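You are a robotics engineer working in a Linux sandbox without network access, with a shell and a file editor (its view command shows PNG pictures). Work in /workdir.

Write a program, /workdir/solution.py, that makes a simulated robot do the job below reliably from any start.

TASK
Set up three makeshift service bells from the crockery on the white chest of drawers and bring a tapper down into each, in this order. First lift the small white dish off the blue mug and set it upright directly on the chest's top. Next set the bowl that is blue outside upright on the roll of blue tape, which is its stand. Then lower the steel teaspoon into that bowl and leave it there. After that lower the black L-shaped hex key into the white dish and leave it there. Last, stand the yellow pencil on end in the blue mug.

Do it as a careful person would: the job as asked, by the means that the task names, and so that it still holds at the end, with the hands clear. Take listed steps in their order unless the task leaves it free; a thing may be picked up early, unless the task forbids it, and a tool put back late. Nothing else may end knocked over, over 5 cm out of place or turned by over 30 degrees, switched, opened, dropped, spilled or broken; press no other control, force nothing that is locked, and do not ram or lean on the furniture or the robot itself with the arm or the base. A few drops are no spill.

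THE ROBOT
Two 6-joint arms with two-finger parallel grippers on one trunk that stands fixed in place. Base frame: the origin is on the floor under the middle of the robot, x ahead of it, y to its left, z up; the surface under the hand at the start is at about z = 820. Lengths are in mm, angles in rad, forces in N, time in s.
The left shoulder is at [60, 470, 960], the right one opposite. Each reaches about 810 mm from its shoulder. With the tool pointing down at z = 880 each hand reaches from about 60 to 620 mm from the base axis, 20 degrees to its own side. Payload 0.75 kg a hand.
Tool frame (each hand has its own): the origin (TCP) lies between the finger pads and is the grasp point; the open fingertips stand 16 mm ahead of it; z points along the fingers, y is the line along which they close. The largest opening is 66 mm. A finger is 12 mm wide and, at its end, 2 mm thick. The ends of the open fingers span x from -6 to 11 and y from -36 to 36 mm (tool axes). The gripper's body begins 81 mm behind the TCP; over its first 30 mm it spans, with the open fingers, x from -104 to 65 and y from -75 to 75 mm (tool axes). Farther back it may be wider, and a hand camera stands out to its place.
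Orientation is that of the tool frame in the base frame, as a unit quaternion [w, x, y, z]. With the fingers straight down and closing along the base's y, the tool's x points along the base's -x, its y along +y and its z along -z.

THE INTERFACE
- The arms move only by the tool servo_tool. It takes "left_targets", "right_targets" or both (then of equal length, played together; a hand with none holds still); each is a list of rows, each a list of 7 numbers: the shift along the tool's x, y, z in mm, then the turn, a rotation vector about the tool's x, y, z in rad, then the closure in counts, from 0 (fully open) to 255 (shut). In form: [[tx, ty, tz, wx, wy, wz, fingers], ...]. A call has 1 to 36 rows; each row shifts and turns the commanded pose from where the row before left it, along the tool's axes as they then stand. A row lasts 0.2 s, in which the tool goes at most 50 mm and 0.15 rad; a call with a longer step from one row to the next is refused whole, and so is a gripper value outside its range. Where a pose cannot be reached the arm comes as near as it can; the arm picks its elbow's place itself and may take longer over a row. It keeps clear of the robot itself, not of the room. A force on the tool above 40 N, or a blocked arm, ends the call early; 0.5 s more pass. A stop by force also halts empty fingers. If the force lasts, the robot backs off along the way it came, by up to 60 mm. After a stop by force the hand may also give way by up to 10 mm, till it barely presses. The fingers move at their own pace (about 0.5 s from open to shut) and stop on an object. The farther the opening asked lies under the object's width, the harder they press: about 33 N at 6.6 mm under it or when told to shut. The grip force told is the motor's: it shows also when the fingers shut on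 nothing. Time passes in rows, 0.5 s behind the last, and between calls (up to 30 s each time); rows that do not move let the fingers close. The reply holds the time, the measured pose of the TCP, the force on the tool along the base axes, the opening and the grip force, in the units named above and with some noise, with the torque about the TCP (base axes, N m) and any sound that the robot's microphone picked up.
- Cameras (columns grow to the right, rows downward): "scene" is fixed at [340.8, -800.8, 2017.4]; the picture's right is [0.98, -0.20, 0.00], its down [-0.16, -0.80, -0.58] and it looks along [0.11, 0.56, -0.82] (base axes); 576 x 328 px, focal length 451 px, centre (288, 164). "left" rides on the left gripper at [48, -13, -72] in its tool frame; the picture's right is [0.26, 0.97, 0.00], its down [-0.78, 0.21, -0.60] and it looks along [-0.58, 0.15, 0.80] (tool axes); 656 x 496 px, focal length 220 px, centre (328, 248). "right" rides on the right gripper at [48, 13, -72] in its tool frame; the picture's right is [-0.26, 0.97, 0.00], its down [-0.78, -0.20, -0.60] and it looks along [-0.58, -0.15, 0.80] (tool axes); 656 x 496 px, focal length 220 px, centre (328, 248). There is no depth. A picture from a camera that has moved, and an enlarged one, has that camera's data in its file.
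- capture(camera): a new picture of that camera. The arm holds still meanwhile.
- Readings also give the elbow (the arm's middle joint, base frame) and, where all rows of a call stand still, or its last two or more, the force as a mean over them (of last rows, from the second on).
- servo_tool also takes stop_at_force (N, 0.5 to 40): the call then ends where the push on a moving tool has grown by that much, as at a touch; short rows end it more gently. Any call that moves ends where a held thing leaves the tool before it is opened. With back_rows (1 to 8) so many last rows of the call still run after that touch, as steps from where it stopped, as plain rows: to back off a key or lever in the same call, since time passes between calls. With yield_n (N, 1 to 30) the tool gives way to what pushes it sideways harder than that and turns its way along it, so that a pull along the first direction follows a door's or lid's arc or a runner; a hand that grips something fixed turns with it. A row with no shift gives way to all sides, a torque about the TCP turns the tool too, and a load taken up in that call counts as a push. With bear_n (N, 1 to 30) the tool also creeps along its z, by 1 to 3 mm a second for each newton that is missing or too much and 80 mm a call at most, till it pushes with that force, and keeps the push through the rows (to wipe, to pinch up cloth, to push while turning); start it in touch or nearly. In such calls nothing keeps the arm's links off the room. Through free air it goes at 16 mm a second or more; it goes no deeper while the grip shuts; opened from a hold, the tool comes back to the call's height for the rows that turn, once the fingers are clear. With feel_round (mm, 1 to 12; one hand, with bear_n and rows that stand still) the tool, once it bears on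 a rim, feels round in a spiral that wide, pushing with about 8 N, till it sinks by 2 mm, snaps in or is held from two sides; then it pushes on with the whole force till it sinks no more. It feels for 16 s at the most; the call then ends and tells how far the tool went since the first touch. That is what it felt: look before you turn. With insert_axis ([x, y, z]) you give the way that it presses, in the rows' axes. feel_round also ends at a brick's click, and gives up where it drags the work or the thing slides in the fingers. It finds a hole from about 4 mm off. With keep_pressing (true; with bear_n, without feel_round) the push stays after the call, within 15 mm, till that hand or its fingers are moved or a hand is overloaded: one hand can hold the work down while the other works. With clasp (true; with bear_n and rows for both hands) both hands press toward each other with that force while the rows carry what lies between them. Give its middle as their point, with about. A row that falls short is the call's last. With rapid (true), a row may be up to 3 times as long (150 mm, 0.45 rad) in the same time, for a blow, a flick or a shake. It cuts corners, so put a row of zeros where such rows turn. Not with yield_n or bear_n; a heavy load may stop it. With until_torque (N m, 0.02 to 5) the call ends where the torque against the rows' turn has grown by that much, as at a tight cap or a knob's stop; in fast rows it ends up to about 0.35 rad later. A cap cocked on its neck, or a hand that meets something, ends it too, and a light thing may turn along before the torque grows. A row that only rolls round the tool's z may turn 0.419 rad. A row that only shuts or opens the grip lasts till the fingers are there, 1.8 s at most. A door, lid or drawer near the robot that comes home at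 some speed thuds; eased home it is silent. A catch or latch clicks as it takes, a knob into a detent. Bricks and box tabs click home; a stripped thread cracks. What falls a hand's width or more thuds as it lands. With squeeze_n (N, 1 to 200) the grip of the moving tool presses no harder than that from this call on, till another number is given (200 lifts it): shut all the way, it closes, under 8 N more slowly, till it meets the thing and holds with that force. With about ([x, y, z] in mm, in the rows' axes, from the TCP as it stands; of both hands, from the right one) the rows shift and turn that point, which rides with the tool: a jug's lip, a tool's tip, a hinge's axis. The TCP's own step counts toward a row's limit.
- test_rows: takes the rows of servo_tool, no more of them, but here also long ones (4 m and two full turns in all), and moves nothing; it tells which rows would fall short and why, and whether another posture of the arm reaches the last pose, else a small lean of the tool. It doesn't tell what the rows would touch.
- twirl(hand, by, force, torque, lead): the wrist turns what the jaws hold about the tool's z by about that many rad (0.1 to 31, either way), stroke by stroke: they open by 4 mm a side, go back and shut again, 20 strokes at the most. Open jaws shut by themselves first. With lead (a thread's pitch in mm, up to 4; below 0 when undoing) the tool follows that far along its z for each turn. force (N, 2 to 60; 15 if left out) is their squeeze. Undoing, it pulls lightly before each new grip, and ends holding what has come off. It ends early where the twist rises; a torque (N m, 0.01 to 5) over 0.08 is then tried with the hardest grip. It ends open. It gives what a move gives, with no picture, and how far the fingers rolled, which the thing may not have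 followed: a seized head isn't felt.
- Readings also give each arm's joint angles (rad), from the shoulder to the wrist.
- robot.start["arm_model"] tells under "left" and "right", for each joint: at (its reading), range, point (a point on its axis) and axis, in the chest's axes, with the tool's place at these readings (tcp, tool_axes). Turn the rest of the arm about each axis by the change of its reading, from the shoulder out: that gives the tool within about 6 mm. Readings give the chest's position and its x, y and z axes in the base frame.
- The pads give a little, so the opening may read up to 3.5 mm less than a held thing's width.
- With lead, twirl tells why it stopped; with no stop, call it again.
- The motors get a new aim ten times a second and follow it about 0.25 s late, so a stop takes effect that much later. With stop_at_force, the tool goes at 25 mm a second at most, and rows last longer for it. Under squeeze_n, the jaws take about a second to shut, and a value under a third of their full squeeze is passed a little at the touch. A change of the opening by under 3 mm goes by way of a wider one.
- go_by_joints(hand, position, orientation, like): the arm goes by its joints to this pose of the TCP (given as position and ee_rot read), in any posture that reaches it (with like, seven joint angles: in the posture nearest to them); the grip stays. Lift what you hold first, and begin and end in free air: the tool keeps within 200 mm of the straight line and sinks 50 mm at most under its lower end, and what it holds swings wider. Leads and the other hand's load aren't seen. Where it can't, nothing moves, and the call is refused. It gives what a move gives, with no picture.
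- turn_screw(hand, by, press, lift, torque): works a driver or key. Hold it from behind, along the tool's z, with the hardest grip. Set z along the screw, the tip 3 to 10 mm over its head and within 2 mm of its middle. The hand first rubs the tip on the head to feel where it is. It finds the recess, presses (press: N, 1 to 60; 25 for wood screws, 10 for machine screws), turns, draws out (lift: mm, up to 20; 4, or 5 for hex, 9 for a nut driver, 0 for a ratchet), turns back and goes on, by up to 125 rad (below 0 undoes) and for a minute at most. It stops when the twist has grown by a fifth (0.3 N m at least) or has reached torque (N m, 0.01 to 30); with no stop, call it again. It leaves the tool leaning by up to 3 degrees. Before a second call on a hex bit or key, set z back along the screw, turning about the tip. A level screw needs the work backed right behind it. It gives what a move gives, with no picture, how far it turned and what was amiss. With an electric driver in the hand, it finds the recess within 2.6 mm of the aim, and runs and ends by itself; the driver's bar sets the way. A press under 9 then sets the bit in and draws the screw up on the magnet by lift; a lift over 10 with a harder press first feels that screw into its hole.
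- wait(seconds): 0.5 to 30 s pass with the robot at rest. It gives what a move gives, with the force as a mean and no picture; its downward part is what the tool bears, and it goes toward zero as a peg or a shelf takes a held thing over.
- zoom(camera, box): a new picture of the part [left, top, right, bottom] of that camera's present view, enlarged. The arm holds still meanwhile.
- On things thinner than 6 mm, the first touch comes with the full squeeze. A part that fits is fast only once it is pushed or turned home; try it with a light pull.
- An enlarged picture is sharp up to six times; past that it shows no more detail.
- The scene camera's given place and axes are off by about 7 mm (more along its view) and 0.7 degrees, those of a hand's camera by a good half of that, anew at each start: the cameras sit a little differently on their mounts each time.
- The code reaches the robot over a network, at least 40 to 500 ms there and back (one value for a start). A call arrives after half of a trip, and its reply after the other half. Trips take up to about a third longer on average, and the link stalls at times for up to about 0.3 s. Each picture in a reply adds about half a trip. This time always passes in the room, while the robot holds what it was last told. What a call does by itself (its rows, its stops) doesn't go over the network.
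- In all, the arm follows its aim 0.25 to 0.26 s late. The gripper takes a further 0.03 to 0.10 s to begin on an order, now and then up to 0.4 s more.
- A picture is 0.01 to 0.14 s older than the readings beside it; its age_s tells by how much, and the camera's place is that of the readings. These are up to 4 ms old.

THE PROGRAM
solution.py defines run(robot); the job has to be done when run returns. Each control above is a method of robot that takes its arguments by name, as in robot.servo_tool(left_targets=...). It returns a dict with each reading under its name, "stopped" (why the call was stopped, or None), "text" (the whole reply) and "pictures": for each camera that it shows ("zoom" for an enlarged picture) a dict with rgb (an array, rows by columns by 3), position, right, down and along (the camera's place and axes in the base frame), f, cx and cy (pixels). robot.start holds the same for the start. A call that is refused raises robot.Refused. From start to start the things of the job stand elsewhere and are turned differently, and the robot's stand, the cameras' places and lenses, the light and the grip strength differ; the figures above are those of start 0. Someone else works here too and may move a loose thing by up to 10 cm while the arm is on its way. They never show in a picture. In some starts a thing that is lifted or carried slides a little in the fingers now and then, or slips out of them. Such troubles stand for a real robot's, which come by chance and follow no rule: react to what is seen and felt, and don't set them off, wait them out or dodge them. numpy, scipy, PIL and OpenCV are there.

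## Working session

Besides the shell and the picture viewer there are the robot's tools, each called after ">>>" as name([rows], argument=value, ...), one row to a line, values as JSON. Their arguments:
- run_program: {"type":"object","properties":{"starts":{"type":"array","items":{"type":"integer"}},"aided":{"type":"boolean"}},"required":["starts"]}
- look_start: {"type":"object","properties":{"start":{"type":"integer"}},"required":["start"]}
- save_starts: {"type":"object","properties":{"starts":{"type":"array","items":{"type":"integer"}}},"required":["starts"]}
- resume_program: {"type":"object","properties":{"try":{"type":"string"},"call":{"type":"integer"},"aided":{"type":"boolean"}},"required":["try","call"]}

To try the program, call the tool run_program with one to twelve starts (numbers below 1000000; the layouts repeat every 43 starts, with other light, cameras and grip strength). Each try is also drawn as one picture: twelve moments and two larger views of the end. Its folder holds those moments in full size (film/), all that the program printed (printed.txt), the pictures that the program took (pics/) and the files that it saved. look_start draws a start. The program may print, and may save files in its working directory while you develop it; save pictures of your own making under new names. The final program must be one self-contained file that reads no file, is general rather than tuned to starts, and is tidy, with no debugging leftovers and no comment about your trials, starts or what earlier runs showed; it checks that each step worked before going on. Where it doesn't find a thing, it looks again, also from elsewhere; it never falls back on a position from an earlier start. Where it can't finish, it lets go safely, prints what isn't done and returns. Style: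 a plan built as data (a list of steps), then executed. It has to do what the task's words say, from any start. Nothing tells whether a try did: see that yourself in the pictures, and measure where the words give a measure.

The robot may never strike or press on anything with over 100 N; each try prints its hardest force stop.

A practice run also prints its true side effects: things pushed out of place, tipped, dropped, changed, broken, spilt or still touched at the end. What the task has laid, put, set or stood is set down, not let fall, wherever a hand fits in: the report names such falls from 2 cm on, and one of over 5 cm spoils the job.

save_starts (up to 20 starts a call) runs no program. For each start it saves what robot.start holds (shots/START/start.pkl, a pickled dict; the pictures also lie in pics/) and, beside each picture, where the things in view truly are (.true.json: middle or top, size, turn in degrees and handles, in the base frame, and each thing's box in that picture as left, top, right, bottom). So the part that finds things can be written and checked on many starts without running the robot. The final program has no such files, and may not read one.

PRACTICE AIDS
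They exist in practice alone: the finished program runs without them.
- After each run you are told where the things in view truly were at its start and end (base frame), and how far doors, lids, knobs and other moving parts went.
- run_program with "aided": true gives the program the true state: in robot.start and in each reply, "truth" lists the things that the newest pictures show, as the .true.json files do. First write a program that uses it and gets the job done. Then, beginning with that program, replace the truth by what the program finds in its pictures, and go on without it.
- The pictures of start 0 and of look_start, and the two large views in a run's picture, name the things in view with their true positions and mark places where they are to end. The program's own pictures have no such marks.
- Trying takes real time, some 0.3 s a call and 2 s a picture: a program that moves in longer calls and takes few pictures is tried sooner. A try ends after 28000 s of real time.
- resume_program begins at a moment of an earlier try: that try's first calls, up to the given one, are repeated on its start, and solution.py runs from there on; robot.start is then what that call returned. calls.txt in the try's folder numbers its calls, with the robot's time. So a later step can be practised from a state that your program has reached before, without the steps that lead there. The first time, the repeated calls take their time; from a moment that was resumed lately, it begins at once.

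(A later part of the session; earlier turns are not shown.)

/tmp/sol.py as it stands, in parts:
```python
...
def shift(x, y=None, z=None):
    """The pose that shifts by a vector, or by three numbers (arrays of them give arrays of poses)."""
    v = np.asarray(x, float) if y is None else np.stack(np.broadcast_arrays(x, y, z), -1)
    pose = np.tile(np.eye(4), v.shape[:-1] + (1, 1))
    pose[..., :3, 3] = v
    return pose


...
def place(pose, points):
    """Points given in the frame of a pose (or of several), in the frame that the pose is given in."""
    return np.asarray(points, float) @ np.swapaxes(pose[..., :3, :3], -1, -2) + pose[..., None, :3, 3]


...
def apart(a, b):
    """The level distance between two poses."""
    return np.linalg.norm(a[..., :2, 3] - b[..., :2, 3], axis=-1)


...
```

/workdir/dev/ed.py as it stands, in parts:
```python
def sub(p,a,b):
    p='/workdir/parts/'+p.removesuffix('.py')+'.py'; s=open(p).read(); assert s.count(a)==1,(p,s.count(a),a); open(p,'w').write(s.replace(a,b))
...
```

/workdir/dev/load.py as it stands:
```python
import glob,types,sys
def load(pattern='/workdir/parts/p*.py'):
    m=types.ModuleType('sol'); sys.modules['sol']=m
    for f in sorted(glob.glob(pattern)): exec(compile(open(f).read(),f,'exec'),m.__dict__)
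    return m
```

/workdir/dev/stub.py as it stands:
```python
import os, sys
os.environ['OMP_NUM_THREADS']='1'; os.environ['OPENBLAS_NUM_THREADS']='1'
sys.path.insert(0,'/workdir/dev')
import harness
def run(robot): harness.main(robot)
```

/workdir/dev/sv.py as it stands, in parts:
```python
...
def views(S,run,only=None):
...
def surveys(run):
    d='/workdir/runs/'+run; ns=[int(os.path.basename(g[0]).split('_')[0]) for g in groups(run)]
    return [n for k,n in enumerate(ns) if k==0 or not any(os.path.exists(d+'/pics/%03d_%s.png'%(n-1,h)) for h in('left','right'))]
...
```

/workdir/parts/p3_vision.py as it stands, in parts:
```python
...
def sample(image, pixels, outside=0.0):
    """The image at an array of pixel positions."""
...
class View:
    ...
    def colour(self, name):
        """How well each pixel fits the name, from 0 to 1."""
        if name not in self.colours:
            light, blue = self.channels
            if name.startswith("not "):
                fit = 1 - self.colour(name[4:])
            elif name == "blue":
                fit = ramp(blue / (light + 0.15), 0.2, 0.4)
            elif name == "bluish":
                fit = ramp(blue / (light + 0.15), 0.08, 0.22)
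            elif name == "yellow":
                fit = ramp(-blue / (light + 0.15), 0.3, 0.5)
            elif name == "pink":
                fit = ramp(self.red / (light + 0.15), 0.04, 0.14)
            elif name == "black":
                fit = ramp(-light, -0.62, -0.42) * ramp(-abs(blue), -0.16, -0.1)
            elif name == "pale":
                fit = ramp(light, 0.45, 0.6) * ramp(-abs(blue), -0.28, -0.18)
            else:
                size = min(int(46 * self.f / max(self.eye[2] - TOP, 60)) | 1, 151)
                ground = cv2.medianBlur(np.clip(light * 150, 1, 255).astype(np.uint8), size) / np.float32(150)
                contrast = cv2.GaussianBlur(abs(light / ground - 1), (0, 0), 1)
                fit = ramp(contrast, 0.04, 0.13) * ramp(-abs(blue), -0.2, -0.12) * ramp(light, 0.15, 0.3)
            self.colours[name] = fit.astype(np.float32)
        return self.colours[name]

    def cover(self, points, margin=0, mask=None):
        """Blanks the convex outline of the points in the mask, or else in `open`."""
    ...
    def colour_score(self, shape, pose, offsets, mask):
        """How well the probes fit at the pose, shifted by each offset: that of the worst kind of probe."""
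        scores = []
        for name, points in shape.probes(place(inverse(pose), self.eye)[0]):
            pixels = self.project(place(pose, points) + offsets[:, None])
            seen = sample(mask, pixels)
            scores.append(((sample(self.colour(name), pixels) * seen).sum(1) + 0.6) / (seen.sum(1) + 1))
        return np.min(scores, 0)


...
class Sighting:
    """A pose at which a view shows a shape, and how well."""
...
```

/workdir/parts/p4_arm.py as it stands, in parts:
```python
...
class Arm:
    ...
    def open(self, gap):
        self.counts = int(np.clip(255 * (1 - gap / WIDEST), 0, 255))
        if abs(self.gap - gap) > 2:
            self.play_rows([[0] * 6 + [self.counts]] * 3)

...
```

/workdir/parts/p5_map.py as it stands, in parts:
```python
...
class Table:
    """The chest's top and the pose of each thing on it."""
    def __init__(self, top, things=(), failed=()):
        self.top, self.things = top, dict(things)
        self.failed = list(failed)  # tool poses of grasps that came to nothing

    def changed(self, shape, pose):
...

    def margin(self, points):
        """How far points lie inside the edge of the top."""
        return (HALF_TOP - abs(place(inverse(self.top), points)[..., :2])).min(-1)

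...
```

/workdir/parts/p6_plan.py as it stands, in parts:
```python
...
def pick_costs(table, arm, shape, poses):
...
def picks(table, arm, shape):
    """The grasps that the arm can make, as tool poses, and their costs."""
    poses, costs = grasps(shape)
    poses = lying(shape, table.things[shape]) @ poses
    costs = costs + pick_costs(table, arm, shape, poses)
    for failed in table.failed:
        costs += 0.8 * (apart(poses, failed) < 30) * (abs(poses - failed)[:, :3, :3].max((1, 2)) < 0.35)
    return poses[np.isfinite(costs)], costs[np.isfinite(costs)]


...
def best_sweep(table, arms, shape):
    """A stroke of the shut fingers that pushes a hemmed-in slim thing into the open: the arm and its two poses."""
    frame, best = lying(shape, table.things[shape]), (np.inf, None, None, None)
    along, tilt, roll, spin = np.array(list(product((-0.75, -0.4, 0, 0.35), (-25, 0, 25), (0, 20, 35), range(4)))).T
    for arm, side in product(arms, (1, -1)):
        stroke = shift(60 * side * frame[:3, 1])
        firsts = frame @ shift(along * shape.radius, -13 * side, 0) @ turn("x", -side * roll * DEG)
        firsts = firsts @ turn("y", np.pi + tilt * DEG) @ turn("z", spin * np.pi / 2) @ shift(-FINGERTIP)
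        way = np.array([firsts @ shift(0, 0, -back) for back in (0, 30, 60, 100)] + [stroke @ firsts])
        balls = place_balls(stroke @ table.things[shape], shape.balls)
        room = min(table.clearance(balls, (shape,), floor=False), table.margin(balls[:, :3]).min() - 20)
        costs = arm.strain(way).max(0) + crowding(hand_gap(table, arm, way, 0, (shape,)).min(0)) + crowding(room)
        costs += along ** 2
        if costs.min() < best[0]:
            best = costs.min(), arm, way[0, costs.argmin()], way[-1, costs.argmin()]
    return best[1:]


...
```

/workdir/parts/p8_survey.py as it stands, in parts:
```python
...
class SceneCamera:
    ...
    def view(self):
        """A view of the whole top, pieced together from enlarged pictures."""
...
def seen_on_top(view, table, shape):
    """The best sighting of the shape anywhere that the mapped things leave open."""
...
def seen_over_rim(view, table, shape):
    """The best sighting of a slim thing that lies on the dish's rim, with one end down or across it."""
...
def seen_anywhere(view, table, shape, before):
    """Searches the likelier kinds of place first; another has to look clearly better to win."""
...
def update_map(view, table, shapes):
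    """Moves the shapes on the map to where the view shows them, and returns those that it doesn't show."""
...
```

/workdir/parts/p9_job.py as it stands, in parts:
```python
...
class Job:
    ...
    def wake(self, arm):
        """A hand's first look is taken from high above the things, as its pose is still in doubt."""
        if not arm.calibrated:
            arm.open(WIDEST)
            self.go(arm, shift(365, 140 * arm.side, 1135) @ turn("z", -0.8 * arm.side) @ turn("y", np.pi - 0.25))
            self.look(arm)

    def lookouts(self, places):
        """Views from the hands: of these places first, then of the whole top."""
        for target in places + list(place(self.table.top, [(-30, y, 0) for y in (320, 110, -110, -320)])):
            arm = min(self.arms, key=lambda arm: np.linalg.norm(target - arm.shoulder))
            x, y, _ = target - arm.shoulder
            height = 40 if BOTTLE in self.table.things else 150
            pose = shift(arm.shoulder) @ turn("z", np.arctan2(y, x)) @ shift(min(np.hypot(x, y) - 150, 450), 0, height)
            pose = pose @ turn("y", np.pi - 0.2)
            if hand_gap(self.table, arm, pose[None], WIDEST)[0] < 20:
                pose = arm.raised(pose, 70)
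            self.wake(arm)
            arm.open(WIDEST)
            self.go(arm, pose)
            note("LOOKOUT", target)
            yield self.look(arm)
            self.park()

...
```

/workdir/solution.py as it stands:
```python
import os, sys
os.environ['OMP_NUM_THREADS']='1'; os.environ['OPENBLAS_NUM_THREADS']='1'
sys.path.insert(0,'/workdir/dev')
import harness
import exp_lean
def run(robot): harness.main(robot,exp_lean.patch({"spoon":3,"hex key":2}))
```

```bash
cd /workdir && cat parts/p4_arm.py; cat /tmp/e.py; cat /tmp/ln.py; diff -r bak/parts_f parts | head -200
```

```text
# ---------------------------------------------------------------- the arms

LINKS = (305.9, 300.0, 200.0)           # shoulder to elbow, to wrist, to TCP
FINGERTIP = np.array([4.3, 0.0, 16.0])  # middle of the fingertips in the tool frame
WIDEST = 66.0
JOINT_RANGES = np.array([(-3, -1.2, 0.25, -3, 0.1, -3), (3, 1.39, 3, 3, 2.16, 3)])
STILL = np.array([0.03, 0.07, 0.07, 0.05, 0.05, 0.05]) * DEG    # a joint that near its goal is left alone
PLAY = spread(*np.array([0.4, 0.6, 0.6, 2.5, 1.2, 3.0]) * DEG, 4, 4, 3)     # of the joints, and the map's offset


class Setback(Exception):
    """Something went otherwise than planned; the step begins anew with a look at the chest."""


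def finger_span(z):
    """A finger's section at the height z in the tool frame: from x, to x, and from y, to y beyond half the gap."""
    back = 15.0 - z
    return -0.5 - 0.34 * back, 9.3 + 0.2 * back, 0.09 * back, 2 + 0.42 * back


def finger_balls(gap):
    balls = []
    for z in (13.5, 8, 0, -11, -25, -42, -62):
        x0, x1, y0, y1 = finger_span(z)
        radius = max(2.0, (y1 - y0) / 2)
        balls += [(x, way * (gap + y0 + y1) / 2, z, radius)
                  for x in np.linspace(x0 + radius, x1 - radius, 3) for way in (1, -1)]
    return np.array(balls)


def body_balls(side):
    rail = [(0, y, -102, 24) for y in np.linspace(-54, 54, 5)]
    spine = [(x, 0, -105, 27) for x in np.linspace(-80, 40, 6)]
    wrist = [(0, 0, z, 44) for z in (-135, -165, -200)]
    return np.array(rail + spine + wrist + [(54, -13 * side, -86, 24)], float)


def place_balls(pose, balls):
    centres = place(pose, balls[:, :3])
    return np.concatenate([centres, np.broadcast_to(balls[:, 3:], centres.shape[:-1] + (1,))], -1)


class Fingers:
    """The edges of the open fingers that the hand's own camera sees, in the tool frame."""

    def outline(self, eye):
        rows = []
        for way in (1, -1):
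            a, b, c, d = np.array([(9.3, 33, 15.5), (-0.45, 32.55, 14.5), (-21.9, 38.2, -48.1),
                                   (18.6, 50.9, -28.7)]) * [1, way, 1]
            rows += [line_edge(eye, p, q, (p + q) / 2 - inside, LIGHT, 1, count)
                     for p, q, inside, count in ((a, b, d, 6), (b, c, d, 16), (a, d, c, 16))]
        return np.vstack(rows)

    def probes(self, eye):
        return []


class Arm:
    """One arm. Its poses are true ones on the map; `play` is what lies between them and the readings."""

    def __init__(self, robot, hand):
        self.robot, self.hand = robot, hand
        self.side = 1 if hand == "left" else -1
        self.shoulder = np.array([60.0, 470.0 * self.side, 960.0])
        self.body = body_balls(self.side)
        self.home = shift(75, 219 * self.side, 1040) @ turn("z", -1.3 * self.side) @ turn("y", np.pi - 0.1)
        self.play, self.doubt = np.zeros(9), PLAY.copy()
        self.counts = 0
        self.load = None        # the shape in the fingers and its pose in the tool frame
        w, x, y, z = robot.start[f"{hand}_ee_rot"]
        read = shift(robot.start[f"{hand}_position"])
        read[:3, :3] = Rotation.from_quat([x, y, z, w]).as_matrix()
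        self.zeros = self.solve(read) - self.joint_readings(robot.start)
        self.take_reading(robot.start)
        self.aim = self.looked_from = self.angles
        self.bias = np.zeros(6)  # lead of the aim over each joint in the middle of its dead band
        self.mount = inverse(self.chain(self.angles)[-1]) @ camera_pose(robot.start["pictures"][hand])
        self.calibrated = False

    # The linkage

    def chain(self, angles):
        """The frames of the six joints and of the tool."""
        frames = [shift(self.shoulder)]
        for axis, length, angle in zip("zyyzyz", (0, 0, *LINKS[:2], 0, 0), np.moveaxis(angles, -1, 0)):
            frames.append(frames[-1] @ shift(0, 0, length) @ turn(axis, angle))
        return frames[1:] + [frames[-1] @ shift(0, 0, LINKS[2])]

    def wrist(self, pose):
        return pose[..., :3, 3] - LINKS[2] * pose[..., :3, 2] - self.shoulder

    def solve(self, pose):
        """The joint angles for a pose (or several), with the elbow up."""
        x, y, z = np.moveaxis(self.wrist(pose), -1, 0)
        upper, fore = LINKS[:2]
        elbow = np.arccos(np.clip((x * x + y * y + z * z - upper ** 2 - fore ** 2) / (2 * upper * fore), -1, 1))
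        heading = np.arctan2(y, x)
        reach = np.arctan2(np.hypot(x, y), z) - np.arctan2(fore * np.sin(elbow), upper + fore * np.cos(elbow))
        rest = turn("y", -reach - elbow) @ turn("z", -heading) @ pose
        return np.stack([heading, reach, elbow, np.arctan2(rest[..., 1, 2], rest[..., 0, 2]), lean(rest),
                         np.arctan2(rest[..., 2, 1], -rest[..., 2, 0])], -1)

    def leverage(self, pose):
        """What a load costs the shoulder: the level distances of the wrist and of the TCP from it, added up."""
        return np.linalg.norm(self.wrist(pose)[..., :2], axis=-1) + apart(pose, shift(self.shoulder))

    def strain(self, pose, leverage=np.inf, slack=0):
        """How hard a pose is for the arm: 0 at ease, and without bounds near a limit or a straight wrist."""
        _, reach, elbow, twist, bend, roll = np.moveaxis(self.solve(pose), -1, 0)
        parts = np.array([ramp(np.linalg.norm(self.wrist(pose), axis=-1) - slack, 530, 592),
                          ramp(self.leverage(pose) - leverage - 2 * slack, -110, 25),
                          ramp(reach, 1.25, 1.39), ramp(elbow, 2.4, 2.8), ramp(abs(twist), 1.2, 2.5),
                          ramp(-bend, -0.6, -0.22), ramp(bend, 1.95, 2.15), ramp(abs(roll), 2.6, 2.95)])
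        return np.where(parts.max(0) < 1, (parts ** 3 + 2 * parts ** 16).sum(0), np.inf)

    def raised(self, pose, height):
        """The pose lifted, and drawn toward the shoulder where the arm would be too short for it."""
        wrist = self.wrist(pose)
        longest = np.maximum(np.linalg.norm(wrist, axis=-1), 566)
        level = np.sqrt(np.maximum(longest ** 2 - (wrist[..., 2] + height) ** 2, 1))
        excess = np.maximum(1 - level / np.hypot(wrist[..., 0], wrist[..., 1]), 0)
        return shift(-excess * wrist[..., 0], -excess * wrist[..., 1], height) @ pose

    def links(self, pose):
        """Balls along the forearm and the upper arm."""
        frames = self.chain(self.solve(pose))
        return np.concatenate([place_balls(frames[k], np.array([(0, 0, z, 42.0) for z in range(100, 301, 50)]))
                               for k in (1, 2)], -2)

    # Readings

    def joint_readings(self, reply):
        """The readings of the six joints that move, with the same sense of turn for both arms."""
        return np.delete(reply[f"{self.hand}_joint angles"], 2) * [-self.side, 1, 1, -self.side, 1, -self.side]

    def take_reading(self, reply):
        self.angles, self.gap = self.zeros + self.joint_readings(reply), reply[f"{self.hand}_finger_gap"]
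        self.push = reply[f"{self.hand}_ft_force"][2]

    @property
    def pose(self):
        return shift(self.play[6:]) @ self.chain(self.angles + self.play[:6])[-1]

    @property
    def held(self):
        return self.pose @ self.load[1]

    def angles_for(self, pose):
        return self.solve(shift(-self.play[6:]) @ pose) - self.play[:6]

    def sensitivity(self):
        """How the tool's pose changes with the play."""
        *joints, tool = self.chain(self.angles + self.play[:6])
        axes = [frame[:3, "xyz".index(axis)] for frame, axis in zip(joints, "zyyzyz")]
        columns = [np.r_[np.cross(axis, tool[:3, 3] - frame[:3, 3]), axis] for frame, axis in zip(joints, axes)]
        return np.column_stack(columns + [np.eye(6, 3)])

    # Moves

    def play_rows(self, rows):
        """Tells whether the rows ran to their end."""
        for start in range(0, len(rows), 36):
            reply = self.robot.servo_tool(**{f"{self.hand}_targets": rows[start:start + 36]})
            self.take_reading(reply)
            short = "out of reach" in reply["text"]
            if reply["stopped"]:
                note("STOP", reply["stopped"][:90], np.linalg.norm(self.wrist(self.pose)))
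                self.aim, self.bias = self.angles, np.zeros(6)
            elif short:
                note("SHORT", reply["text"].split("out of reach")[1][:150])
                self.aim = self.angles + self.bias
            if self.load and (self.gap < 0.6 or "left the tool" in (reply["stopped"] or "")):
                name, self.load = self.load[0].name, None
                raise Setback(f"the {name} has slipped from the fingers")
            if reply["stopped"] or short:
                return False
        return True

    def stretch(self, angles):
        """How far out the wrist is, from 0 near the shoulder to 1."""
        return ramp(np.hypot(*self.wrist(self.chain(angles)[-1])[:2]), 330, 540)

    def sticking(self, angles):
        """Half the dead band that friction gives each joint; the shoulder's grows with the reach."""
        return np.array([0.1, 0.55 + 0.55 * self.stretch(angles), 0.28, 0.08, 0.08, 0.08]) * DEG

    def run_to(self, goal, pace, way=None):
        """Takes the joints straight to these angles, at most `pace` mm a row. Tells whether nothing stopped them.

        Each joint's aim keeps to that edge of its dead band where it moves toward the goal, unless `way` gives
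        its place in the band (from -1 to 1). Of shoulder and elbow, one that stays is drawn the same way as the other.
        """
        start, goal = self.angles, np.clip(goal, *JOINT_RANGES)
        if way is None:
            way = np.sign(goal - start) * (abs(goal - start) > STILL)
            way[1:3] = way[1] or 0.6 * way[2], way[2] or (2.5 if way[1] < 0 else 0.6) * way[1]
        first, last = (angles + self.bias + way * self.sticking(angles) for angles in (start, goal))
        aims = [self.aim]
        for aim, most in ((first, 40), (last, pace)):
            line = self.chain(np.linspace(aims[-1], aim, 9))[-1]
            steps = np.array([difference(b, a) for a, b in zip(line, line[1:])]) * [1, 1, 1, 280, 280, 280]
            longest = np.linalg.norm(steps.reshape(-1, 3), axis=1).max()
            aims += list(np.linspace(aims[-1], aim, int(8 * longest / most) + 2)[1:])
        line = self.chain(np.array(aims))[-1]
        rows = [[*difference(inverse(a) @ b, np.eye(4)).tolist(), self.counts] for a, b in zip(line, line[1:])]
        self.aim = last
        if not self.play_rows(rows + [[0] * 6 + [self.counts]]):
            return False
        lead, moved, half = self.aim - self.angles, self.angles - start, self.sticking(self.angles)
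        self.bias = np.where(moved * np.sign(way) > 4 * STILL, lead - np.sign(way) * half,
                             np.clip(self.bias, lead - half, lead + half))
        return True

    def legs(self, pose):
        """The joint angles by which a move to the pose goes.

        Where the arm is nearly straight, the friction of a shoulder and an elbow that turn opposite ways reads
        as an overload. There they take turns, and the one that lifts the hand goes first.
        """
        start, goal = self.angles, self.angles_for(pose)
        change = goal - start
        bent = 1.05 if self.load and self.load[0] is BOWL else 0.8
        if change[1] * change[2] > 0 or abs(change[1]) < STILL[1]:
            return [goal]
        further = np.linalg.norm(self.wrist(pose)) - np.linalg.norm(self.wrist(self.pose))
        if abs(further) < 1:
            goal = self.angles_for(shift(-further * unit(self.wrist(pose))) @ pose)
            goal[2] = start[2]
        if abs(further) < 1 or min(start[2], goal[2]) > bent:
            return [goal]
        border = start + change * np.clip((bent - start[2]) / change[2], 0, 1)
        first, last = (start, border) if change[2] > 0 else (border, goal)
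        stairs = np.linspace(first, last, 2 + (int(abs(last - first)[1] / 0.09) if self.load else 0))
        points = [start, first]
        for a, b in zip(stairs, stairs[1:]):
            middle = self.chain((a + b) / 2)
            wrist = self.chain(np.r_[(a[0] + b[0]) / 2, np.minimum(a, b)[1:]])[3]
            points += [self.solve(shift(wrist[:3, 3] - middle[3][:3, 3]) @ middle[-1]), b]
        points.append(goal)
        return [q for before, q in zip(points, points[1:]) if not np.allclose(before, q)]

    def move(self, pose, pace):
        """Goes to the pose by the joints. Friction alone can stop the arm, so a stopped move is taken up again."""
        for share in (1, 0.6, 0.4):
            legs, before = self.legs(pose), None
            for goal in legs:
                if before is not None:
                    goal = np.where(abs(goal - before) < 1e-6, self.angles, goal)
                if not self.run_to(goal, pace * share):
                    break
                before = goal
            else:
                return
        raise Setback(f"the {self.hand} arm is held up")

    def travel(self, poses):
        for pose in poses:
            self.move(pose, 20.0 if self.load else 35.0)

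    def slide(self, pose):
        """Takes the hand along the top to the pose, in short steps that each aim at the pose's height."""
        for _ in range(int(apart(pose, self.pose) / 6) + 1):
            left = (pose - self.pose)[:3, 3] * [1, 1, 0]
            if np.linalg.norm(left) > 5:
                self.run_to(self.angles_for(shift(-left * max(1 - 10 / np.linalg.norm(left), 0)) @ pose), 12.0)

    def miss(self, pose):
        change = difference(pose, self.pose)
        return np.linalg.norm(change[:3]) + 40 * np.linalg.norm(change[3:])

    def settle(self, pose, within, tries):
        for _ in range(tries):
            if self.miss(pose) > within:
                self.move(pose, 12.0)

    def over(self, pose):
        return self.pose[2, 3] - pose[2, 3]

    def descend(self, pose, height):
        """Comes down to this height over the pose in ever shorter steps. Tells whether the way was free."""
        lefts = [self.over(pose) - height]
        while lefts[-1] > 1.2:
            if len(lefts) > 3 and lefts[-4] - lefts[-1] < min(lefts[-1], 10) / 2 or len(lefts) > 15:
                return lefts[-1] < 4
            self.move(self.raised(pose, height + max(lefts[-1] - 25, 0.3 * lefts[-1] - 1.5, 0)), 12.0)
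            lefts.append(self.over(pose) - height)
        note("descend", np.array(lefts), difference(self.pose, self.raised(pose, height)) * [1, 1, 1, 57, 57, 57])
        return True

    def touch_down(self, pose, below):
        """Creeps down toward the pose and at most so far below it, till something bears the hand."""
        heights, pushes, biases = [self.over(pose)], [self.push], [self.bias]
        while heights[-1] > 1 - below:
            goal = self.angles_for(self.raised(pose, heights[-1] - 2.5))
            goal[1:3] = np.maximum(goal, self.angles)[1:3]
            stopped = not self.run_to(goal, 12.0)
            heights.append(self.over(pose))
            pushes.append(self.push)
            biases.append(self.bias)
            stalled = len(heights) > 3 and heights[-4] - heights[-1] < 2.5
            pushed = self.push > max(0, *pushes[:2]) + 6 + 2 * max(heights[-2] - heights[-1], 0)
            if stopped or stalled or pushed:
                note("touch", np.array(heights))
                self.bias = biases[max(len(biases) - 4, 0)]
                return self.ease_off()
        note("no touch", np.array(heights))

    def ease_off(self):
        """Stops pressing but stays in touch. Near the shoulder, friction alone would keep up a hard push."""
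        touch, pose = self.angles, self.pose
        self.run_to(touch, 12.0, np.array([0, 1, 1, 0, 0, 0]) * (0.1 + 0.8 * self.stretch(touch)))
        if self.over(pose) > 1.5:
            note("rose", self.over(pose))
            self.run_to(touch, 12.0)

    def open(self, gap):
        self.counts = int(np.clip(255 * (1 - gap / WIDEST), 0, 255))
        if abs(self.gap - gap) > 2:
            self.play_rows([[0] * 6 + [self.counts]] * 3)

    def shut(self):
        self.counts = 255
        rows = [[0] * 6 + [255]] * 7
        if not (self.play_rows(rows) or self.play_rows(rows)):
            raise Setback(f"the {self.hand} hand doesn't shut")

    # The hand's camera

    def view(self, top):
        """A view with the fingers blanked. The first with open fingers tells how the camera sits on the hand."""
        picture = self.robot.capture(camera=self.hand)["pictures"][self.hand]
        view = View(picture, self.pose @ self.mount, top)
        if not self.calibrated and self.gap > WIDEST - 2:
            seen = fit(view, Fingers(), self.pose, spread(4, 4, 4, 0.005, 0.005, 0.005), 24)
            if seen.support > 0.6:
                self.mount, self.calibrated = inverse(seen.pose) @ view.pose, True
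                view.pose = self.pose @ self.mount
        for way in (1, -1):
            corners = [(x, way * (self.gap / 2 + y), z) for z in np.linspace(16, -75, 20)
                       for x in finger_span(z)[:2] for y in finger_span(z)[2:]]
            knuckle = [(26, way * (self.gap / 2 + y), z) for y in (8, 30) for z in (-45, -60)]
            view.cover(place(self.pose, corners + knuckle), 4)
        return view

    def locate(self, view, landmarks):
        """Corrects the play, and with it the view's pose, by where the landmarks' edges lie in the view."""
        self.doubt += PLAY * min(0.5, 0.01 + 0.25 * np.sum((self.angles - self.looked_from) ** 2))
        self.looked_from = self.angles
        jacobian, pivot = self.sensitivity(), shift(self.pose[:3, 3])
        doubt = jacobian @ self.doubt @ jacobian.T
        reach = int(np.clip(700 * np.sqrt(np.trace(doubt[3:, 3:])), 9, 36))
        seen = best_fit(view, Edges(landmarks, pivot), pivot, doubt, reach)
        if seen.support > 0.45:
            gain = self.doubt @ jacobian.T @ np.linalg.inv(doubt)
            self.play -= gain @ difference(seen.pose, pivot)
            self.doubt -= gain @ (doubt - seen.doubt) @ gain.T
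            view.pose = self.pose @ self.mount
        note("locate", "%.2f" % seen.support, self.play[:6] / DEG, self.play[6:])


import os; os.environ['OMP_NUM_THREADS']='1'; os.environ['OPENBLAS_NUM_THREADS']='1'
import sys; sys.path.insert(0,'/workdir/dev')
from load import load; from sv import *; from mos import mosaic
S=load(); np.set_printoptions(precision=1,suppress=True,linewidth=200); S.note=lambda *a:None; ims=[]
def d(s): return 'none' if s.pose is None else '%.2f/%.2f/%.2f q%.2f %s x%s y%s'%(s.support,s.share,s.colour,s.quality,s.pose[:3,3],s.pose[:3,0],s.pose[:3,1])
run='033_start21'; print(surveys(run)); ns=surveys(run); T=None
for n,v,cam in views(S,run,[ns[3]]):
    T=T or S.Table(cam.top); S.update_map(v,T,S.ROUND_THINGS); S.update_map(v,T,S.SLIM_THINGS[:2])
    if n==ns[0]: continue
    shape=S.SPOON; a=S.seen_over_rim(v,T,shape); c=S.seen_on_top(v,T,shape); print(n,'\n rim',d(a),'\n top',d(c))
    ims.append(draw(v,[(shape,a.pose),(shape,c.pose)],T.things[S.DISH][:3,3]+[30,50,0],100,3.5))
    rgb=v.rgb; v.rgb=(np.dstack([v.colour('steel'),v.colour('steel'),0.5*(1-T.bare(v,shape,S.DISH)*T.mask(v,shape,S.shift(0,0,23)@T.things[S.DISH]))])*255).astype(np.uint8)
    ims.append(draw(v,[(shape,a.pose),(shape,c.pose)],T.things[S.DISH][:3,3]+[30,50,0],100,3.5))
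mosaic(ims,2,'/tmp/m.png')
import sys,re,glob
for d in sorted(glob.glob('/workdir/runs/%s_start*'%sys.argv[1])):
    print('==',d[-8:]); cur='zzzz'; last=None
    for l in open(d+'/notes.txt'):
        w=l.split()
        if len(w)<2: continue
        if w[1] in('MAP','TRUTH'):
            t=' '.join(p.replace(w[0]+' '+w[1],'').strip() for p in l.split('|') if re.search(cur,p))
            if w[1]=='MAP': last=t
            elif t: print(' ',w[0],re.sub(r'\s+',' ',last),' TRUE',re.sub(r'\s+',' ',t))
        elif w[1]=='MOVE':
            cur={'hex':'key|hex','spoon':'poon|spoo','pencil':'ncil|penc'}.get(w[2],'zzzz')
            if cur!='zzzz': print(re.sub(r'\s+',' ',l))
        elif w[1] in('SETBACK','SWEEP'): print(re.sub(r'\s+',' ',l)[:100])
diff -r bak/parts_f/p2_shapes.py parts/p2_shapes.py
79c79
<     least_share, leverage = 0.5, np.inf
---
>     least_share, leverage, berth = 0.5, np.inf, 0
97a98
>     rolls = (0,)    # about its length, in degrees, when one end is off the ground
98a100
>     berth = 7       # extra room that everything else leaves it, as a fingertip's touch can flick it away
215a218
>     rolls = (0, -30, -65, -115, -150, 180)
227c230,231
<         return [("black", long_leg), ("black", short_leg), ("not black", beside)]
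---
>         beyond = along_polyline([(-59, 0, 2.5), (-53, 0, 2.5)], 3)
>         return [("black", long_leg), ("black", short_leg), ("not black", beside), ("not black", beyond)]
diff -r bak/parts_f/p3_vision.py parts/p3_vision.py
234,235c234,235
<         spots = offsets + [0, 0, bases[0][2, 3] + points[:, 2].mean()]
<         pixels = view.project(spots)
---
>         middles = place(bases, points).mean(1)
>         pixels = view.project(offsets + middles.mean(0) * UP)
237c237
<         bases = [base @ shift(-points.mean(0) * [1, 1, 0]) for base in bases]
---
>         bases = shift(-middles * [1, 1, 0]) @ bases
diff -r bak/parts_f/p5_map.py parts/p5_map.py
28c28
<                 gaps[near] = np.minimum(gaps[near], shape.distance(local[near]) - radii[near])
---
>                 gaps[near] = np.minimum(gaps[near], shape.distance(local[near]) - radii[near] - shape.berth)
31,35c31,35
<     def overlap(self, shape, other):
<         """Whether the map has two things in the same place."""
<         if shape not in self.things or other not in self.things:
<             return False
<         return other.distance(place(inverse(self.things[other]) @ self.things[shape], shape.balls[:, :3])).min() < -3
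---
>     def depth(self, shape, pose, other):
>         """How deep the shape's core at this pose would lie in another thing; below 0, how far off it."""
>         if other not in self.things:
>             return -np.inf
>         return -other.distance(place(inverse(self.things[other]) @ pose, shape.balls[:, :3])).min()
48c48
<             return pose[2, 3] < TOP + 6
---
>             return pose[2, 3] < TOP + 8
50c50,54
<         return at is not None and pose[2, 3] > at[2, 3] + 10 and apart(pose, at) < (12 if shape is BOWL else 60)
---
>         if at is None or pose[2, 3] < at[2, 3] + 0.4 * support.height:
>             return False
>         if shape is KEY:    # the middles of both legs have to be inside
>             return apart(pose @ shift([0, 45], [0, 19], 0), at).max() < DISH.radius + 2
>         return apart(pose, at) < (12 if shape is BOWL else 60)
52,53c56,60
<     def bare(self, view, shape):
<         """Where the view is open and shows no other round thing; for the spoon, also nothing beyond the top."""
---
>     def bare(self, view, shape, under=None):
>         """Where the view shows no round thing but the shape and the one under it.
> 
>         A slim shape is sought against the top alone, and the faint spoon also apart from the other slim things.
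>         """
56c63
<             if other is not shape and isinstance(other, Round):
---
>             if other not in (shape, under) and (isinstance(other, Round) or shape is SPOON):
58c65
<         if shape is SPOON:
---
>         if isinstance(shape, Slim):
74c81,82
<                     mask *= np.maximum(1 - view.within(wall), view.within(hull[-24:]))
---
>                     mouth = place(at, around(other.section[-1, 0] - 2 * other.half, other.height, 24))
>                     mask *= np.maximum(1 - view.within(wall), view.within(mouth))
diff -r bak/parts_f/p6_plan.py parts/p6_plan.py
4,5c4,8
<     """The frame in which the shape's grasps are given; a slim thing's has z up, whichever face is up."""
<     return pose if isinstance(shape, Round) else shift(pose[:3, 3]) @ turn("z", np.arctan2(pose[1, 0], pose[0, 0]))
---
>     """The frame in which the shape's grasps are given; a slim thing's is rolled till its z points most nearly up."""
>     if isinstance(shape, Round):
>         return pose
>     axis = shift(0, 0, shape.spine[0, 2])
>     return pose @ axis @ turn("x", np.arctan2(-pose[2, 1], pose[2, 2])) @ inverse(axis)
diff -r bak/parts_f/p8_survey.py parts/p8_survey.py
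106,108d105
<     if shape is SPOON:
<         for other in set(table.things) & {KEY, PENCIL}:
<             view.cover(place(table.things[other], other.hull), 2, mask)
114a112,113
>     if isinstance(shape, Slim) and seen.quality and table.depth(shape, seen.pose, DISH) > 0:
>         seen.support /= 2
141a141,153
> def seen_over_rim(view, table, shape):
>     """The best sighting of a slim thing that lies on the dish's rim, with one end down or across it."""
>     dish, length, sightings = table.things[DISH], np.ptp(shape.spine[:, 0]), []
>     mask = table.bare(view, shape, DISH) * table.mask(view, shape, shift(DISH.height * UP) @ dish)
>     offsets = level_grid(dish[:3, 3], np.full(2, DISH.radius + length / 2), 3)
>     for rise, roll in product((-36, -23, 0, 23, 36), shape.rolls):
>         pose = turn("y", -np.arcsin(rise / length)) @ turn("x", roll * DEG)
>         pose = shift(0, 0, TOP + (3 + abs(rise) / 2 if rise else DISH.height)) @ pose
>         if place(pose, shape.spine[:, :3])[:, 2].min() > TOP - 5:
>             sightings.append(search(view, shape, Slim.lies[::2] @ pose, offsets, LEANING, mask, 2))
>     return best_of(seen for seen in sightings if seen.quality and table.depth(shape, seen.pose, DISH) > -10)
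> 
> 
143,145c155,158
<     """Searches the likelier kind of place first; the other has to look clearly better to win."""
<     searches = [seen_stacked, seen_on_top]
<     if isinstance(shape, Slim) and (before.pose is None or before.pose[2, 3] < TOP + 10):
---
>     """Searches the likelier kinds of place first; another has to look clearly better to win."""
>     height = 0 if before.pose is None else before.pose[2, 3] - TOP
>     searches = [(seen_stacked, LIKELY), (seen_on_top, LIKELY)]
>     if isinstance(shape, Slim) and height < 10:
147,150c160,167
<     first = best_of([searches[0](view, table, shape), before])
<     enough = LIKELY + 0.1 if searches[0] is seen_on_top else SURE
<     second = searches[1](view, table, shape) if first.quality < enough else first
<     return second if second.quality > max(first.quality + 0.15, LIKELY) else first
---
>     if isinstance(shape, Slim) and height < 35 and table.rests_on(DISH, CHEST):
>         searches.append((seen_over_rim, SURE))
>     best = best_of([searches[0][0](view, table, shape), before])
>     for seen_there, least in searches[1:]:
>         if best.quality < SURE:
>             other = seen_there(view, table, shape)
>             best = other if other.quality > max(best.quality + 0.15, least) else best
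>     return best
189,190c206,207
<     for shape in shapes:
<         if shape in (DISH, BOWL) and table.overlap(shape, RESTS[shape][0]):
---
>     for shape in [shape for shape in shapes if shape in table.things]:
>         if shape in (DISH, BOWL) and table.depth(shape, table.things[shape], RESTS[shape][0]) > 0:
193c210
<         elif shape is MUG and MUG in table.things:
---
>         elif shape is MUG:
diff -r bak/parts_f/p9_job.py parts/p9_job.py
137c137
<             arm.touch_down(grasp, 14)
---
>             arm.touch_down(grasp, 14 if self.table.rests_on(shape, CHEST) else 2)
273c273,274
<                 spent[steps[0].words] += 1 if self.attempt(steps[0]) else ATTEMPTS / 2
---
>                 hopeful = self.attempt(steps[0]) and steps[0].thing not in self.unseen
>                 spent[steps[0].words] += 1 if hopeful else ATTEMPTS / 2
```

```bash
cd /workdir && cat dev/ed.py && cp -r parts bak/parts_g && cat > /tmp/ed1.py <<'EOF'
import sys; sys.path.insert(0,'/workdir/dev')
from ed import *
sub('p5_map','''        """Where the view shows no round thing but the shape and the one under it.

        A slim shape is sought against the top alone, and the faint spoon also apart from the other slim things.
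        """
        mask = view.open.copy()
        for other, pose in self.things.items():
            if other not in (shape, under) and (isinstance(other, Round) or shape is SPOON):
''','''        """Where the view shows no round thing but the shape and the one under it; for a slim shape, on the top."""
        mask = view.open.copy()
        for other, pose in self.things.items():
            if other not in (shape, under) and isinstance(other, Round):
''')
sub('p3_vision','''        if name not in self.colours:
            light, blue = self.channels
            if name.startswith("not "):
                fit = 1 - self.colour(name[4:])
            elif name == "blue":''','''        if name not in self.colours:
            light, blue = self.channels
            if name == "blue":''')
sub('p3_vision','''            scores.append(((sample(self.colour(name), pixels) * seen).sum(1) + 0.6) / (seen.sum(1) + 1))''',
'''            fits = sample(self.colour(name.split()[-1]), pixels)
            fits = 1 - fits if name.startswith("not ") else fits
            scores.append(((fits * seen).sum(1) + 0.6) / (seen.sum(1) + 1))''')
sub('p8_survey','''    height = 0 if before.pose is None else before.pose[2, 3] - TOP
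''','''    for other in (KEY, PENCIL):     # their shadows would pass for steel
        if shape is SPOON and other in table.things:
            view.cover(place(table.things[other], other.hull), 4, view.colour("steel"))
    height = 0 if before.pose is None else before.pose[2, 3] - TOP
''')
sub('p5_map','''        self.failed = list(failed)  # tool poses of grasps that came to nothing
''','''        self.failed = list(failed)  # tool poses of grasps and strokes that came to nothing
''')
sub('p5_map','''    def margin(self, points):''','''    def failures(self, poses):
        """How often each tool pose, or one much like it, has come to nothing."""
        return sum((apart(poses, failed) < 30) & (abs(poses - failed)[:, :3, :3].max((1, 2)) < 0.35)
                   for failed in self.failed)

    def margin(self, points):''')
sub('p6_plan','''    costs = costs + pick_costs(table, arm, shape, poses)
    for failed in table.failed:
        costs += 0.8 * (apart(poses, failed) < 30) * (abs(poses - failed)[:, :3, :3].max((1, 2)) < 0.35)
''','''    costs = costs + pick_costs(table, arm, shape, poses) + 0.8 * table.failures(poses)
''')
sub('p6_plan','''shift(along * shape.radius, -13 * side, 0) @ turn''','''shift(along * shape.radius, -(13 + roll / 6) * side, 0) @ turn''')
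sub('p6_plan','''        costs += along ** 2
''','''        costs += along ** 2 + (roll / 25) ** 2 + table.failures(firsts)
''')
sub('p9_job','''        self.wake(arm)
        arm.open(shape.opening)
        self.go(arm, first @ shift(0, 0, -100))
''','''        self.table.failed.append(first)     # if another stroke is needed, this one has not helped
        self.wake(arm)
        arm.open(shape.opening)
        self.go(arm, first @ shift(0, 0, -100))
''')
EOF
python /tmp/ed1.py && cat dev/treg.py dev/tfuzz.py && grep -n "SWEEP" -A14 runs/033_start24/notes.txt | cut -c1-220 | head -70
```

```text
def sub(p,a,b):
    p='/workdir/parts/'+p.removesuffix('.py')+'.py'; s=open(p).read(); assert s.count(a)==1,(p,s.count(a),a); open(p,'w').write(s.replace(a,b))
def cut(p,a,b,new):
    p='/workdir/parts/'+p.removesuffix('.py')+'.py'; s=open(p).read(); i=s.index(a); j=s.index(b,i) if b else len(s); open(p,'w').write(s[:i]+new+s[j:])
"""Re-maps the surveys of recorded runs from their pictures."""
import os; os.environ['OMP_NUM_THREADS']='1'; os.environ['OPENBLAS_NUM_THREADS']='1'
import sys,time; sys.path.insert(0,'/workdir/dev')
from load import load; from sv import *
from multiprocessing import Pool
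cv2.setNumThreads(1)
def one(run):
    S=load(); S.note=lambda *a:None; T=None; out=[]; d='/workdir/runs/'+run
    rim=S.seen_over_rim
    def spy(v,t,s):
        t0=time.time(); x=rim(v,t,s); out.append('[rim %s %.2f %.0fs]'%(s.name[:3],x.quality,time.time()-t0)); return x
    S.seen_over_rim=spy
    ns=[int(os.path.basename(g[0]).split('_')[0]) for g in groups(run)]
    ns=[n for k,n in enumerate(ns) if k==0 or not any(os.path.exists(d+'/pics/%03d_%s.png'%(n-1,h)) for h in('left','right'))]
    for n,v,cam in views(S,run,ns):
        T=T or S.Table(cam.top); miss=[]
        for sh in (S.ROUND_THINGS,S.SLIM_THINGS): miss+=S.update_map(v,T,sh)
        out.append(''.join('x' if T.rests_on(p.thing,p.support) else '.' for p in S.PLAN)+''.join('-'+s.name[:3] for s in miss if s is not S.BOTTLE))
    return run+' '+' '.join(out)
if __name__=='__main__':
    runs=[os.path.basename(d) for p in sys.argv[1:] for d in sorted(glob.glob('/workdir/runs/'+p))]
    with Pool(int(os.environ.get('J',4))) as p:
        for r in p.imap(one,runs): print(r,flush=True)
"""Plans the job after one thing has been moved by up to 10 cm."""
import os; os.environ['OMP_NUM_THREADS']='1'; os.environ['OPENBLAS_NUM_THREADS']='1'
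import sys; sys.path.insert(0,'/workdir/dev'); from tplan import *
def moved(t,shape,rnd):
    for _ in range(100):
        a=rnd.uniform(0,6.28); d=rnd.uniform(40,100); P=S.shift(d*np.cos(a),d*np.sin(a),0)@t.things[shape]@S.turn('z',rnd.uniform(-.4,.4))
        b=S.place_balls(P,shape.balls); gaps=[o.distance(S.place(S.inverse(Q),b[:,:3])).min()-3 for o,Q in t.things.items() if o is not shape]
        if min(gaps)>3 and t.margin(b[:,:3]).min()>0: return t.changed(shape,P)
    return t
def fuzz(seed):
    i=seed%32; rnd=np.random.default_rng(seed); t,arms=setup(i); out=[]; kk=rnd.integers(1,5); shape=S.PLAN[kk].thing if rnd.random()<.75 else S.PLAN[kk].support
    for k,step in enumerate(S.PLAN):
        if k==kk and not(shape is S.BOWL and k==2): t=moved(t,shape,rnd)
        for n in range(4):
            m=S.choose_move(t,arms,step,S.PLAN[k+1:])
            if isinstance(step.thing,S.Slim) and (m.arm is None or t.hemmed(step.thing)):
                arm,a,b=S.best_sweep(t,arms,step.thing)
                if arm: out.append(step.thing.name[:3]+' sweep'); t=t.changed(step.thing,S.shift((b-a)[:3,3]*0.8)@t.things[step.thing]); continue
            if m.arm is None: out.append(step.thing.name+' NONE %s'%t.things[step.thing][:2,3]+(' to %s'%t.things[step.support][:2,3] if k else '')); t=t.changed(step.thing,S.into(t,step).poses[0]); break
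            if m.cost>6: out.append('%s %.1f'%(step.thing.name[:3],m.cost))
            t=t.changed(step.thing,m.end)
            if m.spot is None or k==0: break
        else: out.append(step.thing.name+' LOOP')
    return '%d(%d) %s: '%(seed,i,shape.name)+' | '.join(out) if out else None
if __name__=='__main__':
    for l in Pool(2).imap(fuzz,range(int(sys.argv[1]),int(sys.argv[2]))):
        if l: print(l,flush=True)
167: 326 SWEEP left [477.5  86.1 830.6] [505.5 139.1 830.6] tilt 35 
168- 329 locate 0.71 [-0.5 -1.1  0.6  2.7  2.  -1.8] [14.3  4.1  3.7] 
169- 329 find hex key 0.82/0.93/2.25 [-0.6  0.6  0.1 -0.   0.   0.2]  @ [448  72] z[820 825] y-28 t180
170- 341 touch [12.4 12.6 12.6 12.7] 
171- 355 map mug 1.00 dish 0.92 bowl 0.98 tape 0.80 bott 0.71 
172- 355 map penc 1.00 hex ? 0.11 spoo? 0.56 
173- 357 LOOKOUT [459.2  96.4 825.1] 
174- 358 locate 0.73 [-0.6 -0.8  1.1  1.1  1.5 -0.9] [14.1  1.5  0. ] 
175- 358 map hex ? 0.80 
176- 359 MAP mug [569 -28 820] t0 | tape [651 362 820] t0 | bott [567 554 820] t0 | penc [402 -31 819] t0 | dish [412  56 821] t1 | bowl [653 363 837] t1 | spoo [679 340 878] t31 | hex  [463  82 839] t156
177- 359 TRUTH dish [408  47 831] y113 t0 | bowl [646 351 870] y93 t1 | tape [646 351 832] y46 t0 | poon [665 334 883] y135 t34 |  key [442  60 822] y-29 t180 | ncil [397 -43 824] y-155 t0 | mug [564 -23 867] y88 t0 
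178- 359 MOVE hex key left 1.6 None tilt 6 
179- 361 locate 0.73 [ 0.  -0.6  1.1  0.6  1.8 -0.2] [13.   3.7  0.1] 
180- 361 find hex key 1.00/0.56/1.50 [-4.  -1.2 -0.2  2.6 -1.6  3.9]  @ [442  60] z[820 825] y-29 t180
181- 363 locate 0.78 [-0.  -0.5  1.2  0.7  1.6 -0.1] [12.8  4.2  0.9] 
--
201: 396 SWEEP left [472.3  74.  830.7] [502.2 126.1 830.7] tilt 35 
202- 401 locate 0.67 [-0.4 -1.3  1.2  2.4  1.6 -1.7] [12.4  3.8  4.1] 
203- 401 find hex key 0.87/0.85/2.25 [-2.  -0.3  0.1 -0.   0.   2. ]  @ [442  60] z[820 825] y-29 t180
204- 410 touch [12.4 13.1 13.  13. ] 
205- 424 map mug 1.00 dish 0.88 bowl 0.99 tape 0.80 bott 0.71 
206- 424 map penc 1.00 hex  0.80 spoo? 0.60 
207- 424 MAP mug [569 -28 819] t0 | tape [651 362 820] t0 | bott [567 554 819] t0 | penc [402 -31 819] t0 | dish [409  49 821] t1 | bowl [653 364 837] t1 | hex  [452  76 825] t180 | spoo [679 342 877] t31
208- 424 TRUTH dish [405  40 831] y114 t0 | bowl [646 351 870] y93 t1 | tape [646 351 832] y46 t0 | poon [665 334 883] y135 t34 |  key [439  52 822] y-31 t180 | ncil [397 -43 824] y-155 t0 | mug [564 -23 867] y88 t0 
209: 424 SWEEP left [469.6  65.3 830.8] [502.  115.8 830.8] tilt 35 
210- 429 locate 0.63 [-0.5 -1.3  1.2  2.7  1.5 -1.9] [12.2  3.6  4.2] 
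211- 429 find hex key 0.92/0.67/2.25 [-2.2 -0.5  0.  -0.  -0.   2. ]  @ [439  52] z[820 825] y-31 t180
212- 442 touch [12.5 12.4 12.8 13.3] 
213- 459 map mug 1.00 dish 0.88 bowl 0.99 tape 0.80 bott 0.71 
214- 459 map penc 1.00 hex  0.80 spoo? 0.61 
215- 459 MAP mug [569 -28 819] t0 | tape [651 362 820] t0 | bott [567 554 819] t0 | penc [402 -31 819] t0 | dish [405  41 821] t1 | bowl [653 364 837] t1 | hex  [447  68 825] t180 | spoo [680 342 877] t31
216- 459 TRUTH dish [401  32 831] y114 t0 | bowl [646 351 870] y93 t1 | tape [646 351 832] y46 t0 | poon [665 334 883] y135 t34 |  key [434  44 822] y-32 t180 | ncil [397 -43 824] y-155 t0 | mug [564 -23 867] y88 t0 
217: 459 SWEEP left [464.4  56.4 830.8] [498.3 105.8 830.8] tilt 35 
218- 464 locate 0.62 [-0.5 -1.4  1.2  2.7  1.6 -2.1] [12.4  3.8  4.2] 
219- 464 find hex key 0.96/0.63/2.25 [-2.6 -0.7  0.  -0.  -0.   2.6]  @ [434  44] z[820 825] y-32 t180
220- 478 touch [15.  14.5 14.9 14.3] 
221- 494 map mug 1.00 dish 0.85 bowl 0.99 tape 0.80 bott 0.71 
222- 494 map penc 1.00 hex  0.80 spoo? 0.61 
223- 494 MAP mug [569 -28 819] t0 | tape [651 362 820] t0 | bott [567 554 819] t0 | penc [402 -31 819] t0 | dish [401  34 821] t1 | bowl [653 364 837] t1 | hex  [444  60 825] t180 | spoo [680 342 876] t31
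224- 494 TRUTH dish [397  25 831] y114 t0 | bowl [646 351 870] y93 t1 | tape [646 351 832] y46 t0 | poon [665 334 883] y135 t34 |  key [430  37 822] y-34 t180 | ncil [397 -43 824] y-155 t0 | mug [564 -23 867] y88 t0 
225: 494 SWEEP left [427.1  68.4 833.3] [462.2 117.1 833.3] tilt 35 
226- 497 locate 0.72 [-0.5 -1.3  1.   2.5  2.  -2.2] [14.3  3.8  4.3] 
227- 497 find hex key 0.99/0.48/2.17 [-3.1 -1.3  0.1 -0.  -0.   4.5]  @ [430  37] z[820 825] y-34 t180
228- 505 touch [9.6 8.4 8.7 8.5] 
229- 519 map mug 1.00 dish? 0.90 bowl 0.99 tape 0.80 bott 0.71 
230- 519 map penc 1.00 hex ? 1.00 spoo? 0.60 
231- 519 MAP mug [569 -28 819] t0 | tape [651 362 820] t0 | bott [567 554 819] t0 | penc [402 -31 819] t0 | bowl [653 364 837] t1 | dish [394  18 820] t0 | hex  [475 106 825] t180 | spoo [680 343 876] t31
232- 519 TRUTH dish [390   8 831] y116 t0 | bowl [646 351 870] y93 t1 | tape [646 351 832] y46 t0 | poon [665 334 883] y135 t34 |  key [460  84 822] y-45 t180 | ncil [397 -43 824] y-155 t0 | mug [564 -23 867] y88 t0 
233- 519 MOVE hex key left 0.9 None tilt 30 
234- 522 locate 0.77 [-0.5 -0.9  1.3  1.5  2.2 -0.6] [18.4  5.3  2.8] 
235- 522 find hex key 1.00/1.00/2.00 [ 0.1  0.  -0.1  0.   0.   0.3]  @ [460  84] z[820 825] y-45 t180
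236- 525 locate 0.71 [-0.3 -0.8  1.3  1.6  2.2 -1. ] [16.8  4.8  2.6] 
237- 525 find hex key 1.00/1.00/2.00 [ 0.1  0.  -0.1  0.   0.   0.1]  @ [460  84] z[820 825] y-45 t180
238- 529 descend [ 4.1 -1.9] [-1.7  0.2 -1.9  0.4  0.3 -0.1] 
239- 534 touch [7.1 4.7 3.6 1.8 1.5 1.7] 
```

```bash
cd /workdir && cp dev/stub.py solution.py && cat > /tmp/e.py <<'EOF'
import os; os.environ['OMP_NUM_THREADS']='1'; os.environ['OPENBLAS_NUM_THREADS']='1'
import sys; sys.path.insert(0,'/workdir/dev')
from load import load; from sv import *; from mos import mosaic
S=load(); np.set_printoptions(precision=1,suppress=True,linewidth=200); S.note=lambda *a:None; ims=[]
def d(s): return 'none' if s.pose is None else '%.2f/%.2f/%.2f q%.2f %s x%s y%s'%(s.support,s.share,s.colour,s.quality,s.pose[:3,3],s.pose[:3,0],s.pose[:3,1])
run='033_start21'; print(surveys(run)); ns=surveys(run); T=None
for n,v,cam in views(S,run,[ns[3]]):
    T=T or S.Table(cam.top); S.update_map(v,T,S.ROUND_THINGS); S.update_map(v,T,S.SLIM_THINGS[:2])
    if n==ns[0]: continue
    shape=S.SPOON; b=S.seen_anywhere(v,T,shape,S.Sighting(None)); a=S.seen_over_rim(v,T,shape); c=S.seen_on_top(v,T,shape); print(n,'\n rim',d(a),'\n top',d(c),'\n any',d(b))
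EOF
python /tmp/e.py; timeout 500 python dev/tfuzz.py 0 60
```

```text
[4, 46, 99, 134, 148, 160, 225, 261, 309, 361, 416]
134 
 rim 0.61/1.00/0.70 q0.57 [356.8 -32.7 833.3] x[ 0.3 -0.9  0.2] y[ 1.   0.3 -0.1] 
 top 0.32/0.48/0.64 q0.27 [362.9 -47.7 820. ] x[-0.3  1.  -0. ] y[-1.  -0.3  0. ] 
 any 0.32/0.48/0.64 q0.27 [362.9 -47.7 820. ] x[-0.3  1.  -0. ] y[-1.  -0.3  0. ]
1(1) bowl: bow 6.5
8(8) dish: hex sweep
10(10) pencil: pen sweep
32(0) pencil: pen sweep
33(1) pencil: bow 6.5
46(14) hex key: hex sweep
```

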